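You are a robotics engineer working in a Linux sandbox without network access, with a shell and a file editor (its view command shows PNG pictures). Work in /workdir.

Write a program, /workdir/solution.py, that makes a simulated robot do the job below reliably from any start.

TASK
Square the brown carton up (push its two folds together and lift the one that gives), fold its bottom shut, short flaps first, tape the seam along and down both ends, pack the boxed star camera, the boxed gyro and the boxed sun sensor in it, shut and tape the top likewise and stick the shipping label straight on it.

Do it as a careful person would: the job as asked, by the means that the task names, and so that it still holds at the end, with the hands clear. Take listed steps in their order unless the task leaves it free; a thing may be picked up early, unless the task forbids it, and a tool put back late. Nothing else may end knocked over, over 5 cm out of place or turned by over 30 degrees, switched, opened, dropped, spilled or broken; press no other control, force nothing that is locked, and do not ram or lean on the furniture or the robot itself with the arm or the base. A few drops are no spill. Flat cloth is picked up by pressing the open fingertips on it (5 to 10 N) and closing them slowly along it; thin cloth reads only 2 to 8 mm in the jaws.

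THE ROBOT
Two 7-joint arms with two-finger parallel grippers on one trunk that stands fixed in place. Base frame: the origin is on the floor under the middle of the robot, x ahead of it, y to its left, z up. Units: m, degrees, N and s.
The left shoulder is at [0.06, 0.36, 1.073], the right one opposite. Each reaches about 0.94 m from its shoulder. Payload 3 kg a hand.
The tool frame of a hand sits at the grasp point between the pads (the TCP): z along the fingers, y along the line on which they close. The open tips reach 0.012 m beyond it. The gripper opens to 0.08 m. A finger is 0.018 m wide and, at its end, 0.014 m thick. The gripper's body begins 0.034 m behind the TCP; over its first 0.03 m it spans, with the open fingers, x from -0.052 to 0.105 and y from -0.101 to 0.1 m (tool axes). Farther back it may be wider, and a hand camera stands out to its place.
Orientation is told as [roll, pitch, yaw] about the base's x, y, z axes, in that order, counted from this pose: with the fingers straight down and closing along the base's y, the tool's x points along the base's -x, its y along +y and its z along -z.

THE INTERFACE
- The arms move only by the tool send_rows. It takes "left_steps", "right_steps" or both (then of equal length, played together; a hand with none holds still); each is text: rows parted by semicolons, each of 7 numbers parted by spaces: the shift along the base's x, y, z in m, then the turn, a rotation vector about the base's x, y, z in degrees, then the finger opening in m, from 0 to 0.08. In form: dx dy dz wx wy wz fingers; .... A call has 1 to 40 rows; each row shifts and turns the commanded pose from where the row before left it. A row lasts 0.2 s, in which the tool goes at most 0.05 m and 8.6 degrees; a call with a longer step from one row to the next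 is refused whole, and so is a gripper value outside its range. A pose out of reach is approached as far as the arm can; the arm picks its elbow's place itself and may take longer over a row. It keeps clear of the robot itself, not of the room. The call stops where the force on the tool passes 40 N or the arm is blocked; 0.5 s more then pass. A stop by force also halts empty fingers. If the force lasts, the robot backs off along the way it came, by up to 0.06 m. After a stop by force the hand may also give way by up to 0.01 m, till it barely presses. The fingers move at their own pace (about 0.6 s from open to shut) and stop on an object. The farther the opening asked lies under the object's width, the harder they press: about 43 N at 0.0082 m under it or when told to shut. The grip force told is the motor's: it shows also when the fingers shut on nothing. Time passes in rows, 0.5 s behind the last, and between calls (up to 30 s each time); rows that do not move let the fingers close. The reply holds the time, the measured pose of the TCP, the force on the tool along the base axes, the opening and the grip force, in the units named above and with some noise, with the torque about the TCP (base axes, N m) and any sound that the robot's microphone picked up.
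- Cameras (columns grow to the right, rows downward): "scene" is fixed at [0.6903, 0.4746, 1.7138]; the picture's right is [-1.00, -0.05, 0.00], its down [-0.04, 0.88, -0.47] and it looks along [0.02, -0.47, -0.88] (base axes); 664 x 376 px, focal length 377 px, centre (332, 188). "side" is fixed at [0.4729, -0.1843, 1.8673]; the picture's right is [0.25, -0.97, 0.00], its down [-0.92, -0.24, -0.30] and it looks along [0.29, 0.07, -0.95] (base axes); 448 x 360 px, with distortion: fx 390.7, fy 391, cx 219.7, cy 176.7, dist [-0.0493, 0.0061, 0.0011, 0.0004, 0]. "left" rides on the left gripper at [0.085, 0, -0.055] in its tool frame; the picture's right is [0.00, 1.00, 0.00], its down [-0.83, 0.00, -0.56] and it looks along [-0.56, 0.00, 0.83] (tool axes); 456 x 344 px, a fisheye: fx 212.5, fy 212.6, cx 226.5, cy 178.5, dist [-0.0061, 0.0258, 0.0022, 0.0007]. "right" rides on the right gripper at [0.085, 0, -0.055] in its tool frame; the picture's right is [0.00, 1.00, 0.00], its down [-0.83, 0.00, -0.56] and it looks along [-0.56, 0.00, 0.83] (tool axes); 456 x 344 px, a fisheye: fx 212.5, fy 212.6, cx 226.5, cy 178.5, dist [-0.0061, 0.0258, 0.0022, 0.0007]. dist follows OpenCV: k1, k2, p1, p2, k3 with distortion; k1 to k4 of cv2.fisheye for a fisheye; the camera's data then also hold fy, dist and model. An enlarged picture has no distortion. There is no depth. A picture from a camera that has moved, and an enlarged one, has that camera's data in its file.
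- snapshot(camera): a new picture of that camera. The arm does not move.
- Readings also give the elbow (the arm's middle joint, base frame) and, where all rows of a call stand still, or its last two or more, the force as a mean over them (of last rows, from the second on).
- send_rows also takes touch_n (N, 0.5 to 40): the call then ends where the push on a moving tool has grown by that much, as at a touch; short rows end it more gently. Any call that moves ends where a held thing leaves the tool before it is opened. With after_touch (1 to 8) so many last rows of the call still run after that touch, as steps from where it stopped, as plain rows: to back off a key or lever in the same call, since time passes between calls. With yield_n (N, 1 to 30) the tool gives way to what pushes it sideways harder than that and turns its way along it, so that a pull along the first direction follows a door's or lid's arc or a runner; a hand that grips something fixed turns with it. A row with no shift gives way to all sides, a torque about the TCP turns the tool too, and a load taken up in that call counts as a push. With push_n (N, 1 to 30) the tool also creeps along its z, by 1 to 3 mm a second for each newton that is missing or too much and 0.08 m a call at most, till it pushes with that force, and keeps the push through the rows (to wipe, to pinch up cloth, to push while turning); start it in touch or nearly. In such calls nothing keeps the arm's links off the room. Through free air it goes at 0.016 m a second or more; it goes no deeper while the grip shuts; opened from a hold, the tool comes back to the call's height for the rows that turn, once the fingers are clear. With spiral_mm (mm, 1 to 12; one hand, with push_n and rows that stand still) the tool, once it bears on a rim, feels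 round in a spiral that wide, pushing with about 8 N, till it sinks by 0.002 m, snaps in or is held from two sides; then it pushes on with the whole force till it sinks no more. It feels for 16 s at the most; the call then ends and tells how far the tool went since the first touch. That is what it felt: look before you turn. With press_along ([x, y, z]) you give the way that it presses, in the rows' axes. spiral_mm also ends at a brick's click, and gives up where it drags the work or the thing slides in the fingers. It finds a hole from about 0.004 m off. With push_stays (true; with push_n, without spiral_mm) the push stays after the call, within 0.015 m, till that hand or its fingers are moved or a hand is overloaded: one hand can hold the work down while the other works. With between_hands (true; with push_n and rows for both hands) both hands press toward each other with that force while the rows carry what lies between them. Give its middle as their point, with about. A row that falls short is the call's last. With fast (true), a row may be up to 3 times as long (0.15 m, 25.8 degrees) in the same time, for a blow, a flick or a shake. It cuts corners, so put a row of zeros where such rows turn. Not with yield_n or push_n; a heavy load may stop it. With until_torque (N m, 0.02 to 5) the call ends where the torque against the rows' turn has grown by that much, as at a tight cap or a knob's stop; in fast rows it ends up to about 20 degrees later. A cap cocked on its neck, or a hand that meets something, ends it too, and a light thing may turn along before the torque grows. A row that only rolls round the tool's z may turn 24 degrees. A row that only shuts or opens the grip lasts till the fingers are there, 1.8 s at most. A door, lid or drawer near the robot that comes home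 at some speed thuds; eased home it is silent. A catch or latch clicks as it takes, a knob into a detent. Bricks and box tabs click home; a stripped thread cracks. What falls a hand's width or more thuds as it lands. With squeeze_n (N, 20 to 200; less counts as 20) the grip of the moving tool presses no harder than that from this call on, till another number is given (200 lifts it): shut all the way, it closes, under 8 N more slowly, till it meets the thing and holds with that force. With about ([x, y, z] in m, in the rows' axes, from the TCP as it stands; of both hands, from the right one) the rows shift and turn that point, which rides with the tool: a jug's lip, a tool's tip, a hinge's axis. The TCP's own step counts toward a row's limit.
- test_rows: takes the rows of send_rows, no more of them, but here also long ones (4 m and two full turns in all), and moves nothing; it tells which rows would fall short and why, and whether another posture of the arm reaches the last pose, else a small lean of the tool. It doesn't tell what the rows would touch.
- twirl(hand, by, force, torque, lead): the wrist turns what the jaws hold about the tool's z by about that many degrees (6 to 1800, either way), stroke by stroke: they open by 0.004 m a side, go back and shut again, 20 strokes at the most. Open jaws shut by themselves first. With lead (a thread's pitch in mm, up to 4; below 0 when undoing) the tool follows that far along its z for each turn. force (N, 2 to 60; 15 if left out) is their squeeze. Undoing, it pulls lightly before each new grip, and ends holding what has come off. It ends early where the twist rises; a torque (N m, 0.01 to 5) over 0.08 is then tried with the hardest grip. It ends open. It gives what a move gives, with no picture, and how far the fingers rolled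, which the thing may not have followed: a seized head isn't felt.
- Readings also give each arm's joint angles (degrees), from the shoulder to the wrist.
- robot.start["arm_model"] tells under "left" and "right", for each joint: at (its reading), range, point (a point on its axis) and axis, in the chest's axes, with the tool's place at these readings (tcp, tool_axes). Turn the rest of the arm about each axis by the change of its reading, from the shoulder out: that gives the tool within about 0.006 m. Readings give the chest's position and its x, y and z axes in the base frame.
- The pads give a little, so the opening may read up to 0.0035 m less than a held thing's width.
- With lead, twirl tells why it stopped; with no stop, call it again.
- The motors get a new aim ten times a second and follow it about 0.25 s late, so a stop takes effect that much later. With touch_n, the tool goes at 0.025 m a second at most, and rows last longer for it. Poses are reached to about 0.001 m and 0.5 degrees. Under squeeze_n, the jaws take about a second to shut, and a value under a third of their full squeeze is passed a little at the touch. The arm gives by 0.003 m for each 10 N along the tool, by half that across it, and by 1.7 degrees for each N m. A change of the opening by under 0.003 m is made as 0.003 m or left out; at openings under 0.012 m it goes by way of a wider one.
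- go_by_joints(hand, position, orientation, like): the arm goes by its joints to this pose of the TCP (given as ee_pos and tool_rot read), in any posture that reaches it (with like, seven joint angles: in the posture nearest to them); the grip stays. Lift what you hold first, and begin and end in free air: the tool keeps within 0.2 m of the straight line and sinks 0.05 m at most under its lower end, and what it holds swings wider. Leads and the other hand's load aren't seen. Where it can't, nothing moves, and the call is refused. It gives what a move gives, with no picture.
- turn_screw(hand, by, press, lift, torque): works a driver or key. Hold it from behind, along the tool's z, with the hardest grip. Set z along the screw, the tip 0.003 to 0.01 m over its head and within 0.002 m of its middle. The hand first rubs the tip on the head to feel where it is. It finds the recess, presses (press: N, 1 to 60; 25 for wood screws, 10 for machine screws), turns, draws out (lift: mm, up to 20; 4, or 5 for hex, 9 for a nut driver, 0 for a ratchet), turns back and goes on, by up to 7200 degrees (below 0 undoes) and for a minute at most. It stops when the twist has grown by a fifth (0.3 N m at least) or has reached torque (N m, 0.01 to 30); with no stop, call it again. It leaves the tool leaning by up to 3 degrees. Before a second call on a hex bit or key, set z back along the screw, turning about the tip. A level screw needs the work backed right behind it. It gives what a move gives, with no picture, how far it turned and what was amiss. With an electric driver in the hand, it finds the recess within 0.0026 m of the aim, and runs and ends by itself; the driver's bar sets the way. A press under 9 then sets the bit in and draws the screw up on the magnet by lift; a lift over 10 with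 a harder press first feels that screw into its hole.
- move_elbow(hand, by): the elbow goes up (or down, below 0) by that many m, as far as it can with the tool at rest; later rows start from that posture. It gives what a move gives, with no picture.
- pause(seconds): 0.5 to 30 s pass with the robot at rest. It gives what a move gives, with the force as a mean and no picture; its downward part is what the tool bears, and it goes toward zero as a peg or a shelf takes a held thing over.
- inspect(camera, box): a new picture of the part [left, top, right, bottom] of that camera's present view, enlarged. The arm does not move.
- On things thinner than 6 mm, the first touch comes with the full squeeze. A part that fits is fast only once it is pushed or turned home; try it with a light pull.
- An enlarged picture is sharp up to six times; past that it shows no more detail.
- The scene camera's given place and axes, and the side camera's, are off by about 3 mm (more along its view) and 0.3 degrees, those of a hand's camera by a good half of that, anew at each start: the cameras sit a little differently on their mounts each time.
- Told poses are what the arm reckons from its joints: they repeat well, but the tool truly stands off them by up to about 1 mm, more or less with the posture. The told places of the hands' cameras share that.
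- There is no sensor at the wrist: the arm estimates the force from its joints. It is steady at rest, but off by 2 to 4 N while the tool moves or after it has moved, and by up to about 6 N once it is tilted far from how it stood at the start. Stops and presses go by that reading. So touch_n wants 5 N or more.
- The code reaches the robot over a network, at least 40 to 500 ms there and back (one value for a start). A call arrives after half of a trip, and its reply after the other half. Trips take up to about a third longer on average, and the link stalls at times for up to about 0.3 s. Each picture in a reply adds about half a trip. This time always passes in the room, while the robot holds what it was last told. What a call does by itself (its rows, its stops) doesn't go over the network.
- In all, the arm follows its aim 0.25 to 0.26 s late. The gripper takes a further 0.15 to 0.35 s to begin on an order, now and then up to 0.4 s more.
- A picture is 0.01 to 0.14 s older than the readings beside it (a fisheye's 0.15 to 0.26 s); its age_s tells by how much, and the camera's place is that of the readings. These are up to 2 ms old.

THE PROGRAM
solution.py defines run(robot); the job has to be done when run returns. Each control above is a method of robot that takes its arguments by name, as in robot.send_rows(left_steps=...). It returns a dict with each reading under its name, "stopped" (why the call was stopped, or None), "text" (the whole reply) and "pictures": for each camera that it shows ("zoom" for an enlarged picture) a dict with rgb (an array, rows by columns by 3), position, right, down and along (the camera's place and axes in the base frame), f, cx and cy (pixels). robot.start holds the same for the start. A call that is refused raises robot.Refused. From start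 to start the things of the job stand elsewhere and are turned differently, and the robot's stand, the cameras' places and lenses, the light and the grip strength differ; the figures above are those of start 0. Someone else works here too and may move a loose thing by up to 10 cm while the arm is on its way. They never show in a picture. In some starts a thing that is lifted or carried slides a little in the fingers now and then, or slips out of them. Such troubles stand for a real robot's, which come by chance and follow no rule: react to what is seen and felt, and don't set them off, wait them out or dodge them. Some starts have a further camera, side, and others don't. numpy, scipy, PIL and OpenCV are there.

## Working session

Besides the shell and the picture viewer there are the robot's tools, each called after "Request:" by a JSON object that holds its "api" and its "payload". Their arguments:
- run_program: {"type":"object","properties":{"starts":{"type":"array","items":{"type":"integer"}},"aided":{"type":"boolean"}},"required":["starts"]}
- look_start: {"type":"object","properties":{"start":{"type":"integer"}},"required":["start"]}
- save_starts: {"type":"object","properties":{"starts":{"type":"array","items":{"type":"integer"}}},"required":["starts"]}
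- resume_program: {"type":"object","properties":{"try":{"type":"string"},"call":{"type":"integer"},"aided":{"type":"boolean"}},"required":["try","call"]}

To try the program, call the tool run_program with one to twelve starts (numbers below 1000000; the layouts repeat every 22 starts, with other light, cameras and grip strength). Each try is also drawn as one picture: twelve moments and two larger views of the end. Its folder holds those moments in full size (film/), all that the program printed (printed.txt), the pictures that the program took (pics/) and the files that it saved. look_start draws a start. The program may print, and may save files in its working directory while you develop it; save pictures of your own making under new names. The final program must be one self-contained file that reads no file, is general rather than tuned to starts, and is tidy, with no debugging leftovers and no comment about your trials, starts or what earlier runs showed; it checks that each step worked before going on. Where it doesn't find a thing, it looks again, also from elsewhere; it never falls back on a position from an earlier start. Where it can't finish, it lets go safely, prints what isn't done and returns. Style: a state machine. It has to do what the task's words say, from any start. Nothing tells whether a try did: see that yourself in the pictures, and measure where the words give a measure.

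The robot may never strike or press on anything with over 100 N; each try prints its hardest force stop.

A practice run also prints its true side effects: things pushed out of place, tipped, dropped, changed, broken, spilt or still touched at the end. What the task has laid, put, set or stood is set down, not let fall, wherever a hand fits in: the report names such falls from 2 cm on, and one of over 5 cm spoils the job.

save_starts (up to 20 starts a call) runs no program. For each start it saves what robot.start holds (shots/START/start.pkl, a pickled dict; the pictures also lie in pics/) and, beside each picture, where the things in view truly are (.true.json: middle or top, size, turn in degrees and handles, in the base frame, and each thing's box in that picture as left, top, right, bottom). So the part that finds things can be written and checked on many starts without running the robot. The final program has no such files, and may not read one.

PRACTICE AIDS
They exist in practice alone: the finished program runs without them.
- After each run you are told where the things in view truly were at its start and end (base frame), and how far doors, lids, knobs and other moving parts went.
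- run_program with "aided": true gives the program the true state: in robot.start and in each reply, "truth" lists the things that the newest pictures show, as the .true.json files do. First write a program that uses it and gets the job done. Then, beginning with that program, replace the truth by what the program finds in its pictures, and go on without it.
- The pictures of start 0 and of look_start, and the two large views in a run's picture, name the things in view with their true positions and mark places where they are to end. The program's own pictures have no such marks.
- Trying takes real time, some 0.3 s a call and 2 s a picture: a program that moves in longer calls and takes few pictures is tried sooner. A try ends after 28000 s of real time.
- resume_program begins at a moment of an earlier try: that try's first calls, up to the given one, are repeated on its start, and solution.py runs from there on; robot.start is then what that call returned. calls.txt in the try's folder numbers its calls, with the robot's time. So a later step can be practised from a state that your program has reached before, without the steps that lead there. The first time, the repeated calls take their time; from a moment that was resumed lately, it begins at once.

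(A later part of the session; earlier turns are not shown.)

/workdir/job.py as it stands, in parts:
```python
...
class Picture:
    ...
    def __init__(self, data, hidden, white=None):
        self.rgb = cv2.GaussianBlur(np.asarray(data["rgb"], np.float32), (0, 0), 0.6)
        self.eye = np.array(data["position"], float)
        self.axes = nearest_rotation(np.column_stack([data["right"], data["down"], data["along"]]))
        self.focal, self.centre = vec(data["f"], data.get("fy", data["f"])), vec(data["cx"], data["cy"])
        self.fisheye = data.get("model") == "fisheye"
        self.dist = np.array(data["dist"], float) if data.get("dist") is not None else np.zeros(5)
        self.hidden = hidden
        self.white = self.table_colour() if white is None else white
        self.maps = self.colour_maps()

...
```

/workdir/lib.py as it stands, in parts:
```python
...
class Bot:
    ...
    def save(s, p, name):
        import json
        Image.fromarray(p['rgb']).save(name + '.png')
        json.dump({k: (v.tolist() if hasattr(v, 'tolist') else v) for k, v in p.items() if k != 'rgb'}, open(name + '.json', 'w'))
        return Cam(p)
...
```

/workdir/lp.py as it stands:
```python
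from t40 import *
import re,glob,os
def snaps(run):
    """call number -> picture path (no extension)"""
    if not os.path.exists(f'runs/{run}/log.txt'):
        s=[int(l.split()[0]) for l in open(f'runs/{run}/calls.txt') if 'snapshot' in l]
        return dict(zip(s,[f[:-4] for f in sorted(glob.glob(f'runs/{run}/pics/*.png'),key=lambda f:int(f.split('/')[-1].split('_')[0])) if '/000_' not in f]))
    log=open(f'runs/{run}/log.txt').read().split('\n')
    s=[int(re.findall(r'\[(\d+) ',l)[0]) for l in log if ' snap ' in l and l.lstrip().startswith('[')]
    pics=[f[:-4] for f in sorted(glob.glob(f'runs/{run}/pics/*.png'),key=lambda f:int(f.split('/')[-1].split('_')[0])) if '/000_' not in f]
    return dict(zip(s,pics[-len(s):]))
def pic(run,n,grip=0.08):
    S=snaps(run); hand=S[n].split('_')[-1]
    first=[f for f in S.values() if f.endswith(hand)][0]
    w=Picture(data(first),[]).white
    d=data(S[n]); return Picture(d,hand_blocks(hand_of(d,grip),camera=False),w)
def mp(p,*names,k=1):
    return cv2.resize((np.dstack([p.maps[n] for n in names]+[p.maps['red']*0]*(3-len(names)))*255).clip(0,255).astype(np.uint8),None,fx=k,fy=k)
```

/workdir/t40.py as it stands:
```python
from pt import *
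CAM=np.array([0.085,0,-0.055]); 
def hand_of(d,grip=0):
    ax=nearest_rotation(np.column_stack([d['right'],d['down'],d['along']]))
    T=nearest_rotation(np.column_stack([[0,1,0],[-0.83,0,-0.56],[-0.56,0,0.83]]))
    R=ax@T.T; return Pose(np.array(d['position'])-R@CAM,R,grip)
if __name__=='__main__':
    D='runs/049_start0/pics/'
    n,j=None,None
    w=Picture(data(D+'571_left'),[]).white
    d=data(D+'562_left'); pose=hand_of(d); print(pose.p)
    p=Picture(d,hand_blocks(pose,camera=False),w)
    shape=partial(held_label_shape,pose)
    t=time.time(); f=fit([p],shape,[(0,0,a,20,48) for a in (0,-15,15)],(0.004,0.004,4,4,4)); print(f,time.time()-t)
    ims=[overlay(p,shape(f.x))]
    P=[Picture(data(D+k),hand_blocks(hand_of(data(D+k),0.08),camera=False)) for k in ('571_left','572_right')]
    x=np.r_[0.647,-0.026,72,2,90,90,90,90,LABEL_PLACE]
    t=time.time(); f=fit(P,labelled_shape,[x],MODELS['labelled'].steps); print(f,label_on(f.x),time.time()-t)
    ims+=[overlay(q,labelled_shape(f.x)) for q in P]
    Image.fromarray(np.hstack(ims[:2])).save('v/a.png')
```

View /workdir/v/a.png

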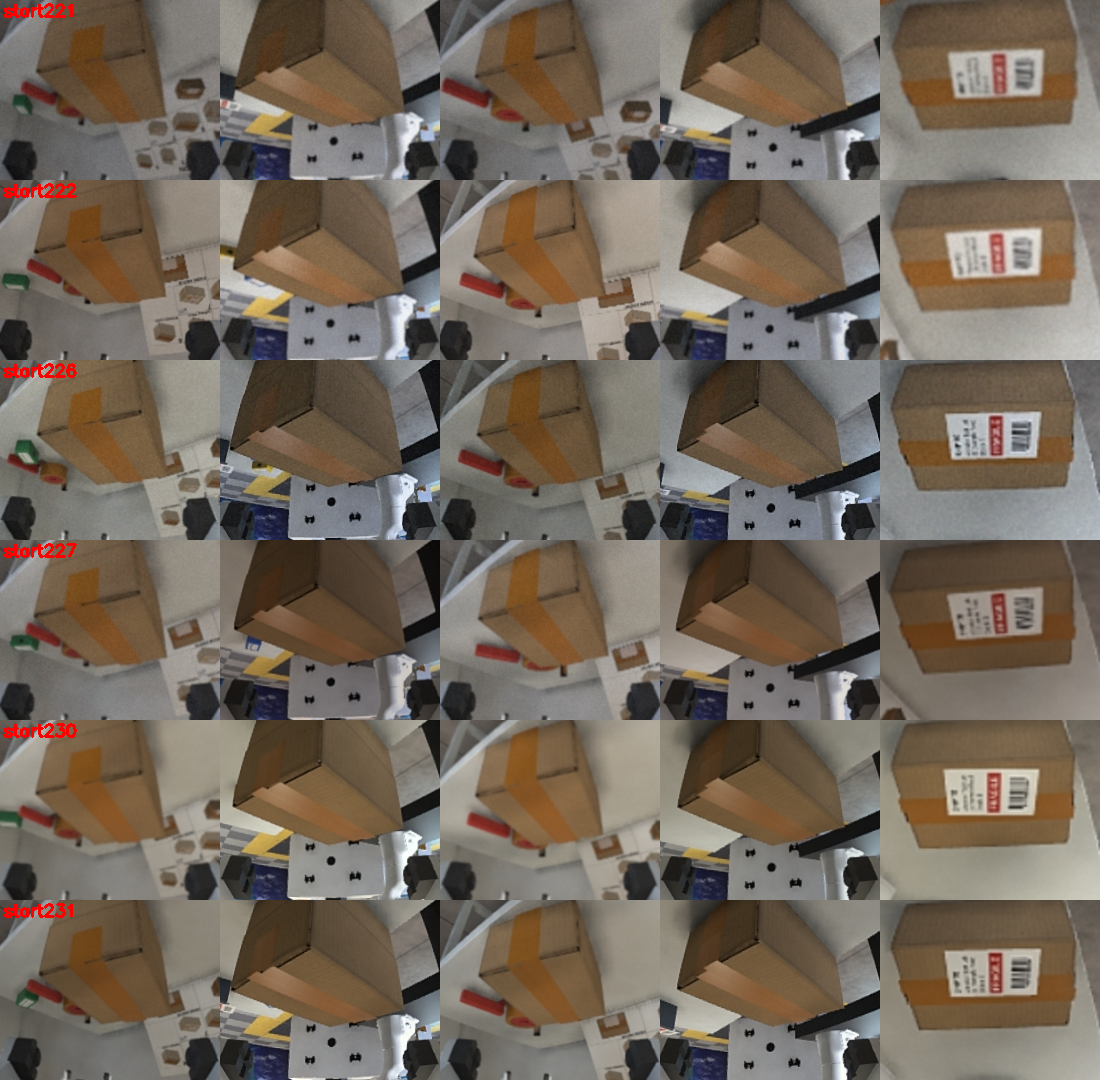

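View /workdir/v/b.png

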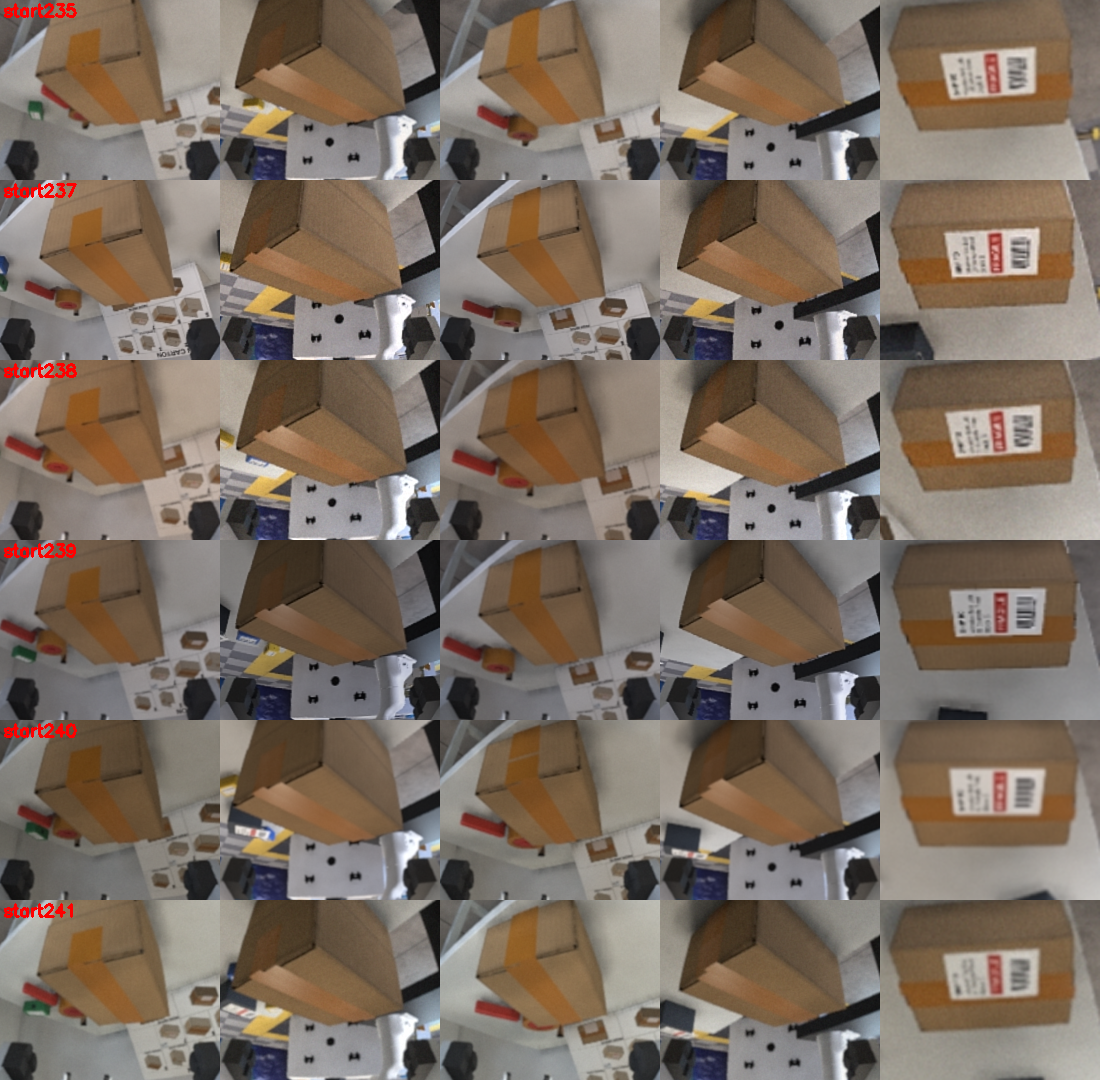

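```bash
cd /workdir; f(){ sed 's/np.float64//g; s/np.float32//g' runs/077_start$1/log.txt | grep -v GRIPF; }; f 231 | grep -n "find label feeder\|^STATE\|^[a-z]" | cut -c1-130 | awk '/feeder/ || /^[0-9]*:[a-z]/ || /make_room|survey|recover|take_label/'; echo; f 231 | awk '/STATE make_room/{n++} n>=2' | awk '/STATE survey/{exit} 1' | cut -c1-200 | tail -42
```

```text
1:STATE survey call 0 t=0 wall=0
6:    find label feeder: [ 0.793   0.4318 -3.    ] fits [(0.86, 0.8)] truth: 
12:STATE make_room call 3 t=3 wall=8
34:STATE make_room call 16 t=26 wall=39
48:make_room: the fingers missed the sun sensor
49:STATE recover call 25 t=41 wall=59
63:STATE survey call 33 t=55 wall=79
68:    find label feeder: [ 0.792   0.4325 -1.75  ] fits [(0.87, 0.79)] truth: 
74:STATE make_room call 36 t=57 wall=86
99:STATE make_room call 50 t=77 wall=118
657:STATE take_label call 358 t=685 wall=1087
661:    find label feeder: [  0.7685   0.4288 -22.25  ] fits [(0.84, 0.69)] truth: 
662:STATE take_label call 361 t=691 wall=1095
666:    find label feeder: [  0.7655   0.4285 -21.25  ] fits [(0.83, 0.7)] truth: 

STATE make_room call 16 t=26 wall=39
 [17 27s] travel:1469 send | R [ 0.5502 -0.4202 1.1006] F[-2 1 0] g0.0801/0 q[ 0 -10 -7 126 -1 64 -6]
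 [18 29s] travel:1469 send | L [0.6198 0.3799 1.07 ] F[-1 0 0] g0.0741/0 q[ -7 -3 8 125 -14 47 -36]
 [19 33s] travel:1469 go_b | L [0.7204 0.2499 1.0699] F[-1 -1 0] g0.0741/0 q[ 18 10 -11 115 52 31 104]
 [20 35s] travel:1469 send | L [0.9137 0.2492 0.8558] F[0 0 0] g0.0671/0 q[ 11 65 -10 57 58 37 104]
 [21 35s] take_box:1669 snap left
    find sun sensor: [  0.9146   0.2468 134.7656   0.       0.74     0.       0.    ] fits [(0.97, 0.91)] truth: 
 [22 36s] take:1558 send | L [0.9146 0.2477 0.811 ] F[-1 0 -1] g0.0671/0 q[ 10 72 -9 52 58 36 102]
 truth: 
 [23 39s] take:1559 send | L [0.9148 0.2467 0.7665] F[-1 -1 -1] g0.0671/0 q[ 9 79 -8 44 58 35 102]
 truth: 
 [24 41s] take:1561 send | L [0.9146 0.2467 0.7662] F[-1 -1 -1] g0.0/27 q[ 9 79 -8 44 58 35 102]
 truth: 
 [25 41s] take:1562 snap left
make_room: the fingers missed the sun sensor
STATE recover call 25 t=41 wall=59
 [26 43s] free_hands:2164 paus
 [27 44s] free_hands:2169 send | L [0.9146 0.2467 0.7662] F[-1 -1 -1] g0.0151/0 q[ 9 79 -8 44 58 35 102]
 [28 46s] free_hands:2169 send | R [ 0.5502 -0.4201 1.1006] F[-1 1 0] g0.0801/0 q[ 0 -10 -7 126 -1 64 -6]
 [29 47s] free_hands:2169 send | L [0.9057 0.256 0.8064] F[0 0 1] g0.0151/0 q[ 9 69 -7 57 60 34 98] | R [ 0.5498 -0.4202 1.146 ] F[0 0 0] g0.0801/0 q[ 0 -12 -7 121 -2 71 -6]
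 [30 50s] free_hands:2169 send | L [0.9062 0.2555 1.0703] F[ 0 -1 -1] g0.0151/0 q[ 13 47 -16 60 50 51 115] | R [ 0.5503 -0.4201 1.1456] F[0 0 0] g0.0801/0 q[ 0 -12 -7 121 -2 71 -6]
 [31 55s] look_from:1473 send | L [0.669 0.27 1.1016] F[ 0 0 -1] g0.0801/0 q[ 19 11 -11 100 2 69 7] | R [ 0.6685 -0.2193 1.0995] F[-1 0 1] g0.0801/0 q[10 12 3 98 -1 70 14]
 [32 55s] look_from:1476 snap left
 [33 55s] look_from:1476 snap right
    find tape gun: [ 0.7513 -0.2462  6.      0.    ] fits [(0.81, 0.83), (0.81, 0.83)] truth: 
    find gyro: [  0.6213   0.3838 133.125    0.       0.74     0.       0.    ] fits [(0.9, 0.86)] truth: 
    find sun sensor: [  0.9705   0.3    135.       0.       0.74     0.       0.    ] fits [(0.87, 0.77)] truth: 
    find star camera: [ 0.7062 -0.4448 96.5625  0.      0.74    0.      0.    ] fits [(0.92, 0.89), (0.92, 0.89)] truth: 
STATE set_right call 33 t=55 wall=79
```

```bash
cd /workdir; cat > t83.py <<'E'
from lp import *
run='077_start240'; S=snaps(run); log=open(f'runs/{run}/log.txt').read()
c=int(re.findall(r'STATE check_tape call (\d+)',log)[-1]); k=[k for k in S if k>c][0]
im=np.array(Image.open(S[k]+'.png').convert('RGB'))[70:250,130:330]
a=cv2.resize(im,None,fx=4,fy=4,interpolation=cv2.INTER_CUBIC)
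Image.fromarray(a).save('v/a.png')
E
python3 t83.py; sed 's/np.float64//g; s/np.float32//g' runs/077_start240/log.txt | grep -v GRIPF | awk '/STATE tape/{n++} n>=2' | awk '/STATE check_tape/{exit} 1' | grep -v "^ *truth" | sed 's/ q\[[^]]*\]//g; s/| L [^|]*|/|/' | cut -c1-170 | tail -48; ls runs/077_start240/film
```

```text
 [333 767s] travel:1469 send | R [ 0.7907 -0.2162 1.0062] F[ 4 1 -5] g0.0221/22
 [334 767s] gun_slip:1624 snap right
    slip tape gun [0. 0. 0.] truth: 
 [335 771s] tape:1955 send | R [ 0.8358 -0.0618 0.9654] F[ 3 0 -6] g0.0221/22
 [336 772s] tape:1956 send | R [ 0.8205 -0.0564 0.9658] F[ 8 0 -7] g0.0225/22
 TEXT heard: rip
 [337 774s] tape:1958 send | R [ 0.8189 -0.0557 0.9823] F[ 9 0 -6] g0.0228/22
 [338 775s] tape:1960 send | R [ 0.8215 -0.0565 0.9832] F[ 8 0 -6] g0.0225/22
 [339 777s] tape:1960 send | R [ 0.8172 -0.0553 0.9827] F[ 7 -1 -5] g0.023/22
 TEXT heard: rip
 [340 778s] tape:1958 send | R [ 0.816 -0.0544 0.9992] F[ 8 -1 -6] g0.0232/22
 [341 780s] tape:1960 send | R [ 0.8176 -0.055 0.9996] F[ 7 -1 -5] g0.023/22
 [342 782s] tape:1960 send | R [ 0.8133 -0.0533 0.9993] F[ 8 0 -5] g0.0235/23
 [343 783s] tape:1960 send | R [ 0.8101 -0.0515 0.9993] F[ 7 -1 -6] g0.0239/22
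 [344 786s] tape:1961 send | R [ 0.8198 -0.0568 1.0322] F[ 7 -1 -1] g0.0221/22
 TEXT heard: rip
 [345 789s] tape:1962 send | R [ 0.8041 -0.0495 1.0215] F[6 0 4] g0.0237/22
 TEXT heard: rip
 [346 792s] tape:1963 send | R [ 0.6919 -0.0035 1.0298] F[4 0 6] g0.0242/22
 TEXT heard: rip, rip
 [347 796s] tape:1964 send | L [0.6398 0.0853 0.8718] F[ 1 0 -1] g0.08/0
 [348 798s] tape:1967 send | R [ 0.6911 -0.0032 1.0291] F[4 0 5] g0.0242/22
 [349 804s] tape:1968 send | R [0.403 0.1122 0.9414] F[2 0 0] g0.0221/22
 TEXT heard: rip, rip
 [350 808s] tape:1969 send | R [0.3588 0.1308 0.8828] F[ 3 1 -5] g0.0221/22
 [351 810s] tape:1970 send | R [0.3791 0.1228 0.8823] F[ 4 0 -5] g0.0223/22
 TEXT heard: rip / stopped in row 1 (right hand): the force on the tool changed by as much as was asked; the commanded pose now lies on the row's line, as far along as th
 [352 812s] tape:1973 send | R [0.3793 0.1219 0.8822] F[ 0 1 -6] g0.0223/22
 [353 814s] tape:1974 send | R [0.3789 0.1216 0.841 ] F[ 2 1 -5] g0.0223/22
 TEXT heard: rip
 [354 817s] tape:1975 send | R [0.4456 0.0951 0.9431] F[ 2 0 -6] g0.023/23
 TEXT heard: snap, rip
 [355 818s] tape:1977 send | R [0.4691 0.0855 0.9586] F[ 4 1 -6] g0.023/22
 [356 820s] tape:1977 send | R [0.4797 0.0812 0.9634] F[ 5 0 -7] g0.023/23
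 [357 821s] tape:1977 send | R [0.4906 0.0768 0.9675] F[ 4 0 -6] g0.023/22
 [358 823s] tape:1977 send | R [0.5017 0.0719 0.9703] F[ 1 1 -6] g0.023/21
 TEXT heard: snap
 [359 825s] tape:1980 send | R [0.4266 0.1026 0.9651] F[ 4 -1 -6] g0.023/22
 [360 828s] tape:1981 send | R [ 0.4483 -0.0896 0.9679] F[ 3 3 -6] g0.023/22
STATE put_gun_back call 360 t=828 wall=1190
 [361 834s] travel:1469 send | R [ 0.7368 -0.2369 0.8142] F[ 1 0 -4] g0.0221/22
 [362 834s] gun_slip:1624 snap right
    slip tape gun [ 0.    -0.007 10.   ] truth: 
 [363 836s] set_down:1583 send | R [ 0.7387 -0.2371 0.8022] F[ 1 1 -2] g0.0221/22
 [364 839s] set_down:1584 send | R [ 0.7384 -0.2373 0.769 ] F[ 1 1 -4] g0.0221/22
 TEXT stopped in row 1 (right hand): the force on the tool changed by as much as was asked; the commanded pose now lies on the row's line, as far along as the tool got
 [365 842s] set_down:1587 send | R [ 0.7387 -0.2376 0.7691] F[0 1 0] g0.0499/0
 [366 843s] put_on_table:1596 send | R [ 0.738 -0.2373 0.8589] F[1 1 0] g0.0499/0
00_0s.png
01_45s.png
02_83s.png
03_110s.png
04_160s.png
05_232s.png
06_329s.png
07_455s.png
08_627s.png
09_736s.png
10_861s.png
11_961s.png
```

View /workdir/v/a.png

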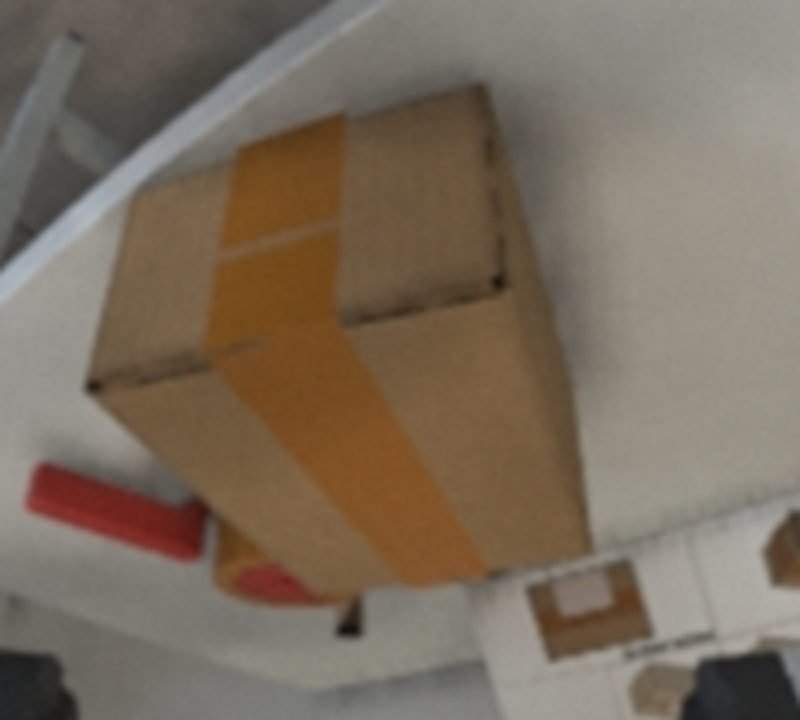

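```bash
cd /workdir; ls; cat cfg.py; ls runs | tail -15; sed -n 1,140p runs/077_start231/log.txt | cut -c1-230
```

```text
__pycache__
build.sh
cfg.py
cmdlog.pkl
dev.py
devjob.py
e.py
e1.py
e2.py
e3.py
ed.py
exp1.py
exp2.py
exp3.py
exp4.py
fake.py
g1.py
g2.py
g3.py
g4.py
job.py
kin.py
lay.py
laymap.py
lg.sh
lib.py
lp.py
m1.txt
m2.txt
mall.sh
mc.py
mock.py
mont.py
p1.py
p2.py
pics
pt.py
q.sh
q1.py
runs
shots
sl.sh
slips.pkl
solution.py
src
src_bak1
src_bak2
src_bak3
src_bak4
src_bak5
src_bak6
src_bak7
src_bak8
src_bak9
start0
summ.py
t1.py
t10.py
t11.py
t12.py
t13.py
t14.py
t15.py
t16.py
t17.py
t18.py
t19.py
t2.py
t20.py
t21.py
t22.py
t23.py
t24.py
t3.py
t30.py
t31.py
t32.py
t33.py
t34.py
t35.py
t36.py
t37.py
t4.py
t40.py
t41.py
t5.py
t50.py
t51.py
t52.py
t53.py
t54.py
t55.py
t56.py
t57.py
t58.py
t6.py
t60.py
t61.py
t62.py
t63.py
t64.py
t65.py
t66.py
t67.py
t68.py
t69.py
t7.py
t70.py
t71.py
t72.py
t73.py
t74.py
t75.py
t76.py
t77.py
t78.py
t79.py
t8.py
t80.py
t81.py
t82.py
t83.py
t9.py
tail.py
tl.sh
v
RESUME=None
WATCH=('square_up','tip_over','fold_','spread','drag','tape','label','pack','push_gyro','set_down','take','_gun','tumble','draw')
def hook(job): return False
074_start112
075_start115
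076_start115
077_start221
077_start222
077_start226
077_start227
077_start230
077_start231
077_start235
077_start237
077_start238
077_start239
077_start240
077_start241
STATE survey call 0 t=0 wall=0
 [1 3s] look_from:1473 send | L [0.6702 0.2699 1.1013] F[-1 0 1] g0.0801/0 q[ 2 11 7 100 -2 69 9] | R [ 0.6702 -0.2195 1.0997] F[-1 2 0] g0.0801/0 q[11 13 2 98 -1 70 13]
 [2 3s] look_from:1476 snap left
 [3 3s] look_from:1476 snap right
    find tape gun: [ 0.7519 -0.2467  6.      0.    ] fits [(0.38, 0.51), (0.82, 0.83)] truth: 
    find label feeder: [ 0.793   0.4318 -3.    ] fits [(0.86, 0.8)] truth: 
    find gyro: [  0.7379   0.2838 150.       0.       0.74     0.       0.    ] fits [(0.91, 0.83)] truth: 
    find sun sensor: [  0.9142   0.2493 135.9375   0.       0.74     0.       0.    ] fits [(0.91, 0.83)] truth: 
    find star camera: [ 0.7059 -0.4445 96.5625  0.      0.74    0.      0.    ] fits [(0.93, 0.89), (0.93, 0.89)] truth: 
    find flat: [0.7379 0.1155 0.     2.    ] fits [(0.98, 0.97)] truth: 
    find leaflet: [ 1.0921  0.0415 -1.25  ] fits [(0.34, 0.28), (0.65, 0.45), (0.65, 0.45), (0.26, 0.28), (0.38, 0.55), (0.62, 0.59)] truth: 
STATE make_room call 3 t=3 wall=8
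 [4 8s] travel:1469 send | R [ 0.5498 -0.4204 1.1007] F[0 0 1] g0.0801/0 q[ 0 -11 -7 126 -1 64 -6]
 [5 10s] travel:1469 send | L [0.7376 0.2839 0.8631] F[-2 0 0] g0.0741/0 q[ 5 36 4 100 -24 41 -4]
 [6 10s] take_box:1669 snap left
    find gyro: [  0.7391   0.2825 143.9062   0.       0.74     0.       0.    ] fits [(0.92, 0.87)] truth: 
 [7 11s] take:1558 send | L [0.7395 0.2829 0.8194] F[-2 0 -1] g0.0741/0 q[ 5 40 3 100 -28 35 -7]
 truth: 
 [8 14s] take:1559 send | L [0.7392 0.2828 0.7735] F[-1 0 -1] g0.0741/0 q[ 6 46 2 98 -29 31 -5]
 truth: 
 [9 16s] take:1561 send | L [0.7392 0.283 0.774 ] F[-1 0 0] g0.0559/33 q[ 6 46 2 98 -28 31 -5]
 truth: 
 [10 16s] take:1562 snap left
 [11 17s] lift:1578 send | L [0.7387 0.2832 0.7982] F[-1 -1 -2] g0.0551/31 q[ 6 43 2 100 -28 33 -6]
 [12 19s] travel:1469 send | L [0.6199 0.3799 0.8183] F[-1 -1 -1] g0.0551/31 q[ -3 25 -1 130 -35 17 -15]
 [13 20s] set_down:1583 send | L [0.6207 0.3803 0.8141] F[-2 -1 -1] g0.0551/32 q[ -3 26 -1 129 -36 16 -15]
 truth: 
 [14 23s] set_down:1584 send | L [0.6208 0.3798 0.7753] F[-2 0 -1] g0.0551/31 q[ 0 32 -4 127 -38 12 -12]
 TEXT stopped in row 1 (left hand): the force on the tool changed by as much as was asked; the commanded pose now lies on the row's line, as far along as the tool got
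 truth: 
 [15 24s] set_down:1587 send | L [0.6208 0.3799 0.7753] F[-2 0 0] g0.0741/0 q[ 0 32 -4 127 -38 12 -12]
 truth: 
 [16 26s] put_on_table:1596 send | L [0.6195 0.3802 0.8648] F[ 0 1 -1] g0.0741/0 q[ -6 18 3 131 -30 22 -20]
STATE make_room call 16 t=26 wall=39
 [17 27s] travel:1469 send | R [ 0.5502 -0.4202 1.1006] F[-2 1 0] g0.0801/0 q[ 0 -10 -7 126 -1 64 -6]
 [18 29s] travel:1469 send | L [0.6198 0.3799 1.07 ] F[-1 0 0] g0.0741/0 q[ -7 -3 8 125 -14 47 -36]
 [19 33s] travel:1469 go_b | L [0.7204 0.2499 1.0699] F[-1 -1 0] g0.0741/0 q[ 18 10 -11 115 52 31 104]
 [20 35s] travel:1469 send | L [0.9137 0.2492 0.8558] F[0 0 0] g0.0671/0 q[ 11 65 -10 57 58 37 104]
 [21 35s] take_box:1669 snap left
    find sun sensor: [  0.9146   0.2468 134.7656   0.       0.74     0.       0.    ] fits [(0.97, 0.91)] truth: 
 [22 36s] take:1558 send | L [0.9146 0.2477 0.811 ] F[-1 0 -1] g0.0671/0 q[ 10 72 -9 52 58 36 102]
 truth: 
 [23 39s] take:1559 send | L [0.9148 0.2467 0.7665] F[-1 -1 -1] g0.0671/0 q[ 9 79 -8 44 58 35 102]
 truth: 
 [24 41s] take:1561 send | L [0.9146 0.2467 0.7662] F[-1 -1 -1] g0.0/27 q[ 9 79 -8 44 58 35 102]
 truth: 
 [25 41s] take:1562 snap left
make_room: the fingers missed the sun sensor
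STATE recover call 25 t=41 wall=59
 [26 43s] free_hands:2164 paus
 [27 44s] free_hands:2169 send | L [0.9146 0.2467 0.7662] F[-1 -1 -1] g0.0151/0 q[ 9 79 -8 44 58 35 102]
 [28 46s] free_hands:2169 send | R [ 0.5502 -0.4201 1.1006] F[-1 1 0] g0.0801/0 q[ 0 -10 -7 126 -1 64 -6]
 [29 47s] free_hands:2169 send | L [0.9057 0.256 0.8064] F[0 0 1] g0.0151/0 q[ 9 69 -7 57 60 34 98] | R [ 0.5498 -0.4202 1.146 ] F[0 0 0] g0.0801/0 q[ 0 -12 -7 121 -2 71 -6]
 [30 50s] free_hands:2169 send | L [0.9062 0.2555 1.0703] F[ 0 -1 -1] g0.0151/0 q[ 13 47 -16 60 50 51 115] | R [ 0.5503 -0.4201 1.1456] F[0 0 0] g0.0801/0 q[ 0 -12 -7 121 -2 71 -6]
 [31 55s] look_from:1473 send | L [0.669 0.27 1.1016] F[ 0 0 -1] g0.0801/0 q[ 19 11 -11 100 2 69 7] | R [ 0.6685 -0.2193 1.0995] F[-1 0 1] g0.0801/0 q[10 12 3 98 -1 70 14]
 [32 55s] look_from:1476 snap left
 [33 55s] look_from:1476 snap right
    find tape gun: [ 0.7513 -0.2462  6.      0.    ] fits [(0.81, 0.83), (0.81, 0.83)] truth: 
    find gyro: [  0.6213   0.3838 133.125    0.       0.74     0.       0.    ] fits [(0.9, 0.86)] truth: 
    find sun sensor: [  0.9705   0.3    135.       0.       0.74     0.       0.    ] fits [(0.87, 0.77)] truth: 
    find star camera: [ 0.7062 -0.4448 96.5625  0.      0.74    0.      0.    ] fits [(0.92, 0.89), (0.92, 0.89)] truth: 
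STATE set_right call 33 t=55 wall=79
STATE survey call 33 t=55 wall=79
 [34 57s] look_from:1473 send | L [0.6704 0.2692 1.0996] F[-1 0 -1] g0.0801/0 q[ 19 11 -11 100 2 69 7] | R [ 0.6704 -0.2202 1.0999] F[-1 -1 0] g0.0801/0 q[10 13 3 98 -1 70 13]
 [35 57s] look_from:1476 snap left
 [36 57s] look_from:1476 snap right
    find tape gun: [ 0.751 -0.247  6.     0.   ] fits [(0.8, 0.84), (0.8, 0.84), (0.38, 0.53)] truth: 
    find label feeder: [ 0.792   0.4325 -1.75  ] fits [(0.87, 0.79)] truth: 
    find gyro: [  0.6219   0.3838 133.125    0.       0.74     0.       0.    ] fits [(0.9, 0.86)] truth: 
    find sun sensor: [  0.9698   0.2994 135.       0.       0.74     0.       0.    ] fits [(0.88, 0.79)] truth: 
    find star camera: [ 0.7056 -0.444  96.5625  0.      0.74    0.      0.    ] fits [(0.92, 0.89), (0.92, 0.89)] truth: 
    find flat: [0.7374 0.1165 0.     2.    ] fits [(0.98, 0.97)] truth: 
    find leaflet: [ 1.0908  0.0409 -1.5625] fits [(0.28, 0.15), (0.65, 0.46), (0.65, 0.45), (0.26, 0.27), (0.38, 0.55), (0.64, 0.58)] truth: 
STATE make_room call 36 t=57 wall=86
 [37 62s] travel:1469 send | R [ 0.736 -0.2678 0.929 ] F[-1 0 0] g0.0499/0 q[ 6 32 2 95 -2 53 2]
 [38 62s] reach_for_gun:1602 snap right
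    find tape gun: [ 0.7511 -0.2477  5.25    0.    ] fits [(0.97, 0.84)] truth: 
 [39 62s] take_gun:1607 snap right
    find tape gun: [ 0.7511 -0.2483  5.5312  0.    ] fits [(0.98, 0.84)] truth: 
 [40 63s] take:1558 send | R [ 0.7158 -0.2678 0.8149] F[-1 2 1] g0.0499/0 q[ 6 40 2 101 -2 40 4]
 truth: 
 [41 66s] take:1559 send | R [ 0.7162 -0.268 0.7694] F[-1 0 1] g0.0499/0 q[ 7 45 2 99 -2 36 4]
 truth: 
 [42 68s] take:1561 send | R [ 0.716 -0.2681 0.7695] F[-5 0 6] g0.0218/34 q[ 7 45 2 99 -2 36 4]
 truth: 
 [43 68s] take:1562 snap right
 [44 69s] lift:1578 send | R [ 0.7158 -0.2683 0.7941] F[-1 0 -4] g0.0218/34 q[ 7 42 2 100 -2 39 4]
 [45 70s] travel:1469 send | R [ 0.7637 -0.3379 0.8153] F[ 0 1 -4] g0.0218/34 q[ 2 46 0 88 0 46 2]
 [46 70s] gun_slip:1624 snap right
    slip tape gun [0. 0. 0.] truth: 
 [47 72s] set_down:1583 send | R [ 0.763 -0.3375 0.8083] F[ 0 2 -2] g0.0218/34 q[ 2 47 0 89 0 45 2]
 truth: 
 [48 74s] set_down:1584 send | R [ 0.7621 -0.3369 0.7693] F[-1 1 -1] g0.0218/34 q[ 2 51 0 87 0 42 2]
 TEXT stopped in row 1 (right hand): the force on the tool changed by as much as was asked; the commanded pose now lies on the row's line, as far along as the tool got
 truth: 
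 [49 76s] set_down:1587 send | R [ 0.7621 -0.3369 0.7694] F[0 0 2] g0.0499/0 q[ 2 51 0 87 0 42 2]
 truth: 
 [50 77s] put_on_table:1596 send | R [ 0.7621 -0.337 0.8591] F[0 1 0] g0.0499/0 q[ 2 41 0 90 0 49 2]
STATE make_room call 50 t=77 wall=118
STATE square_up call 50 t=77 wall=118
 [51 81s] travel:1469 send | L [0.7371 0.2381 0.8974] F[-1 0 1] g0.04/0 q[ 17 39 -3 88 -22 61 -63] | R [ 0.7387 -0.1585 0.8997] F[0 0 1] g0.0398/0 q[ 15 44 9 78 -28 69 -55]
 [52 81s] square_up:1806 snap left
 [53 81s] square_up:1806 snap right
    find flat: [0.7393 0.1165 0.     2.    ] fits [(0.98, 0.42)] truth: 
 [54 83s] square_up:1811 send | L [0.7386 0.2385 0.7709] F[-1 0 -1] g0.04/0 q[ 17 52 -3 85 -24 52 -59] | R [ 0.7378 -0.1585 0.7703] F[ 0 -1 2] g0.0398/0 q[ 16 57 7 75 -31 60 -52]
 truth: 
 [55 84s] square_up:1812 send | L [0.7383 0.231 0.7589] F[-1 3 0] g0.04/0 q[ 17 54 -3 83 -24 52 -58] | R [ 0.7376 -0.1504 0.7585] F[ 0 -4 2] g0.04/0 q[ 17 59 7 73 -31 60 -51]
 truth: 
 [56 88s] square_up:1813 send | L [0.6601 0.1451 0.7544] F[-1 0 -1] g0.04/0 q[ 1 45 18 107 -6 27 -71] | R [ 0.6594 -0.2527 0.7573] F[0 1 0] g0.0398/0 q[ 2 41 10 109 -29 36 -56]
 truth: 
 [57 90s] square_up:1814 send | L [0.6616 0.1401 0.7547] F[-1 18 2] g0.04/0 q[ 2 45 17 106 -6 28 -70] | R [ 0.6599 -0.248 0.757 ] F[ -2 -18 4] g0.04/0 q[ 2 42 10 108 -29 36 -56]
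 truth: 
 [58 99s] square_up:1817 send | L [0.6601 0.1348 0.9012] F[-1 0 -1] g0.04/0 q[-29 37 48 114 13 33 -90] | R [ 0.66 -0.0726 0.9119] F[-2 -2 2] g0.0398/0 q[ 12 34 18 96 -20 58 -51]
 truth: 
 [59 101s] square_up:1817 send | L [0.6602 0.1269 0.922 ] F[-2 1 -2] g0.04/0 q[-31 36 50 114 15 35 -90] | R [ 0.6599 -0.0542 0.9128] F[-1 -2 6] g0.0398/0 q[ 10 34 20 96 -16 54 -53]
 truth: 
 [60 105s] square_up:1818 send | L [0.6598 0.1615 0.7726] F[ 1 -1 0] g0.04/0 q[-22 49 37 111 7 24 -93] | R [ 0.6593 -0.1475 0.9081] F[-1 1 2] g0.0398/0 q[ 13 31 12 99 -28 62 -50]
 truth: 
 [61 106s] square_up:1819 send | L [0.66 0.1867 0.8124] F[-1 0 0] g0.04/0 q[-26 43 39 114 10 28 -95] | R [ 0.6594 -0.1726 0.9474] F[0 0 1] g0.0398/0 q[ 11 26 12 101 -27 64 -53]
 truth: 
STATE check_squared call 61 t=106 wall=160
 [62 110s] look_from:1473 send | L [0.5747 0.2341 1.1408] F[-1 0 0] g0.0801/0 q[-31 -11 39 119 16 66 -66] | R [ 0.5736 -0.1943 1.1396] F[-1 0 0] g0.0798/0 q[ 2 -7 13 118 10 64 -57]
 [63 110s] look_from:1476 snap left
 [64 110s] look_from:1476 snap right
    find lying: [ 0.6638  0.0319  0.     70.    ] fits [(0.98, 0.95)] truth: 
STATE tip_over call 64 t=110 wall=167
 [65 112s] travel:1469 send | L [0.6631 0.1725 0.9156] F[0 0 1] g0.0304/0 q[ -33 31 50 121 85 19 -178] | R [ 0.663 -0.1594 0.9155] F[0 1 0] g0.0294/0 q[ -2 22 17 120 96 32 -178]
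 [66 114s] tip_over:1837 send | L [0.6618 0.1517 0.8147] F[-1 0 0] g0.0304/0 q[ -27 47 46 113 94 14 -197] | R [ 0.6624 -0.1401 0.8161] F[-2 1 0] g0.0294/0 q[ 0 36 16 114 106 31 -192]
 truth: 
 [67 116s] tip_over:1838 send | L [0.6622 0.1349 0.8163] F[-3 13 4] g0.0304/0 q[ -25 48 46 112 96 12 -197] | R [ 0.6635 -0.1224 0.8173] F[ 0 -10 2] g0.0299/1 q[ 2 37 17 113 108 29 -193]
 truth: 
 [68 121s] tip_over:1842 send | L [0.6631 0.1486 0.8742] F[-2 14 0] g0.0304/0 q[-10 58 22 73 34 93 -68] | R [ 0.6635 -0.1081 0.8749] F[ -2 -11 1] g0.0294/0 q[ 2 56 8 71 46 96 -71]
 truth: 
 [69 122s] tip_over:1843 send | L [0.6637 0.1486 0.8661] F[ 0 14 1] g0.0304/0 q[-10 59 22 72 34 93 -69] | R [ 0.6636 -0.1083 0.8661] F[ -2 -12 2] g0.0294/0 q[ 2 57 8 70 46 95 -71]
 truth: 
 [70 123s] tip_over:1844 send | L [0.6616 0.1687 0.8662] F[-1 0 1] g0.0304/0 q[-12 58 22 73 33 94 -70] | R [ 0.6619 -0.1281 0.867 ] F[-2 3 1] g0.0294/0 q[ 1 57 8 72 45 96 -72]
 truth: 
 [71 124s] tip_over:1845 send | L [0.6609 0.2094 0.9658] F[ 0 -1 1] g0.0304/0 q[-16 48 23 75 34 102 -67] | R [ 0.6615 -0.168 0.9667] F[-2 1 1] g0.0294/0 q[ -3 46 8 75 45 103 -69]
 truth: 
STATE check_tipped call 71 t=124 wall=188
```

```bash
cd /workdir; cat lp.py; ls runs/077_start231 runs/077_start231/film | head -60; ls runs/077_start231/pics | wc -l;  ls runs/077_start231/pics | head -100 | tr '\n' ' '; grep -n "feeder\|^STATE" runs/077_start231/log.txt | cut -c1-170
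```

```text
from t40 import *
import re,glob,os
def snaps(run):
    """call number -> picture path (no extension)"""
    if not os.path.exists(f'runs/{run}/log.txt'):
        s=[int(l.split()[0]) for l in open(f'runs/{run}/calls.txt') if 'snapshot' in l]
        return dict(zip(s,[f[:-4] for f in sorted(glob.glob(f'runs/{run}/pics/*.png'),key=lambda f:int(f.split('/')[-1].split('_')[0])) if '/000_' not in f]))
    log=open(f'runs/{run}/log.txt').read().split('\n')
    s=[int(re.findall(r'\[(\d+) ',l)[0]) for l in log if ' snap ' in l and l.lstrip().startswith('[')]
    pics=[f[:-4] for f in sorted(glob.glob(f'runs/{run}/pics/*.png'),key=lambda f:int(f.split('/')[-1].split('_')[0])) if '/000_' not in f]
    return dict(zip(s,pics[-len(s):]))
def pic(run,n,grip=0.08):
    S=snaps(run); hand=S[n].split('_')[-1]
    first=[f for f in S.values() if f.endswith(hand)][0]
    w=Picture(data(first),[]).white
    d=data(S[n]); return Picture(d,hand_blocks(hand_of(d,grip),camera=False),w)
def mp(p,*names,k=1):
    return cv2.resize((np.dstack([p.maps[n] for n in names]+[p.maps['red']*0]*(3-len(names)))*255).clip(0,255).astype(np.uint8),None,fx=k,fy=k)
runs/077_start231:
calls.txt
devjob_copy.txt
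film
film.png
log.txt
pics
printed.txt
solution.py
state_0.pkl
state_100.pkl
state_135.pkl
state_141.pkl
state_151.pkl
state_158.pkl
state_16.pkl
state_161.pkl
state_168.pkl
state_171.pkl
state_179.pkl
state_189.pkl
state_204.pkl
state_214.pkl
state_228.pkl
state_248.pkl
state_25.pkl
state_266.pkl
state_284.pkl
state_292.pkl
state_3.pkl
state_302.pkl
state_310.pkl
state_33.pkl
state_342.pkl
state_348.pkl
state_358.pkl
state_36.pkl
state_361.pkl
state_371.pkl
state_382.pkl
state_387.pkl
state_398.pkl
state_401.pkl
state_50.pkl
state_61.pkl
state_64.pkl
state_71.pkl
state_74.pkl
state_82.pkl
state_92.pkl

runs/077_start231/film:
00_0s.png
01_39s.png
02_63s.png
03_105s.png
04_135s.png
05_194s.png
06_244s.png
07_343s.png
186
000_left.json 000_left.png 000_right.json 000_right.png 000_scene.json 000_scene.png 000_side.json 000_side.png 002_left.json 002_left.png 003_right.json 003_right.png 007_left.json 007_left.png 012_left.json 012_left.png 026_left.json 026_left.png 031_left.json 031_left.png 040_left.json 040_left.png 041_right.json 041_right.png 044_left.json 044_left.png 045_right.json 045_right.png 047_right.json 047_right.png 048_right.json 048_right.png 053_right.json 053_right.png 057_right.json 057_right.png 065_left.json 065_left.png 066_right.json 066_right.png 079_left.json 079_left.png 080_right.json 080_right.png 092_left.json 092_left.png 093_right.json 093_right.png 102_left.json 102_left.png 103_right.json 103_right.png 114_left.json 114_left.png 115_right.json 115_right.png 124_left.json 124_left.png 125_right.json 125_right.png 127_right.json 127_right.png 133_right.json 133_right.png 138_right.json 138_right.png 141_right.json 141_right.png 168_right.json 168_right.png 178_left.json 178_left.png 179_right.json 179_right.png 182_left.json 182_left.png 183_right.json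 183_right.png 194_left.json 194_left.png 195_right.json 195_right.png 205_left.json 205_left.png 206_right.json 206_right.png 213_left.json 213_left.png 214_right.json 214_right.png 224_left.json 224_left.png 225_right.json 225_right.png 229_left.json 229_left.png 233_left.json 233_left.png 242_left.json 242_left.png 1:STATE survey call 0 t=0 wall=0
6:    find label feeder: [ 0.793   0.4318 -3.    ] fits [(0.86, 0.8)] truth: 
12:STATE make_room call 3 t=3 wall=8
34:STATE make_room call 16 t=26 wall=39
49:STATE recover call 25 t=41 wall=59
62:STATE set_right call 33 t=55 wall=79
63:STATE survey call 33 t=55 wall=79
68:    find label feeder: [ 0.792   0.4325 -1.75  ] fits [(0.87, 0.79)] truth: 
74:STATE make_room call 36 t=57 wall=86
99:STATE make_room call 50 t=77 wall=118
100:STATE square_up call 50 t=77 wall=118
121:STATE check_squared call 61 t=106 wall=160
126:STATE tip_over call 64 t=110 wall=167
140:STATE check_tipped call 71 t=124 wall=188
145:STATE fold_short_flaps call 74 t=128 wall=194
159:STATE turn_for_taping call 82 t=147 wall=219
176:STATE fold_long_flaps call 92 t=168 wall=247
190:STATE tape call 100 t=186 wall=273
266:STATE put_gun_back call 135 t=258 wall=427
278:STATE check_tape call 141 t=269 wall=447
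291:STATE tip_over call 151 t=285 wall=471
305:STATE check_tipped call 158 t=300 wall=493
310:STATE tip_over call 161 t=304 wall=499
324:STATE check_tipped call 168 t=320 wall=519
329:STATE spread_flaps call 171 t=322 wall=525
343:STATE turn_for_packing call 179 t=338 wall=549
360:STATE pack call 189 t=359 wall=578
387:STATE push_gyro_to_wall call 204 t=385 wall=612
404:STATE pack call 214 t=404 wall=636
425:STATE pack call 228 t=437 wall=672
454:STATE pack call 248 t=473 wall=715
485:STATE pack call 266 t=502 wall=757
516:STATE fold_short_flaps call 284 t=533 wall=801
530:STATE turn_for_taping call 292 t=551 wall=827
547:STATE fold_long_flaps call 302 t=571 wall=855
561:STATE tape call 310 t=590 wall=884
632:STATE put_gun_back call 342 t=658 wall=1043
644:STATE check_tape call 348 t=670 wall=1064
657:STATE take_label call 358 t=685 wall=1087
661:    find label feeder: [  0.7685   0.4288 -22.25  ] fits [(0.84, 0.69)] truth: 
662:STATE take_label call 361 t=691 wall=1095
666:    find label feeder: [  0.7655   0.4285 -21.25  ] fits [(0.83, 0.7)] truth: 
678:STATE lay_label call 371 t=710 wall=1123
699:STATE check_laid call 382 t=734 wall=1177
707:STATE press_label call 387 t=742 wall=1186
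728:STATE check_label call 398 t=764 wall=1205
733:STATE finish call 401 t=768 wall=1210
```

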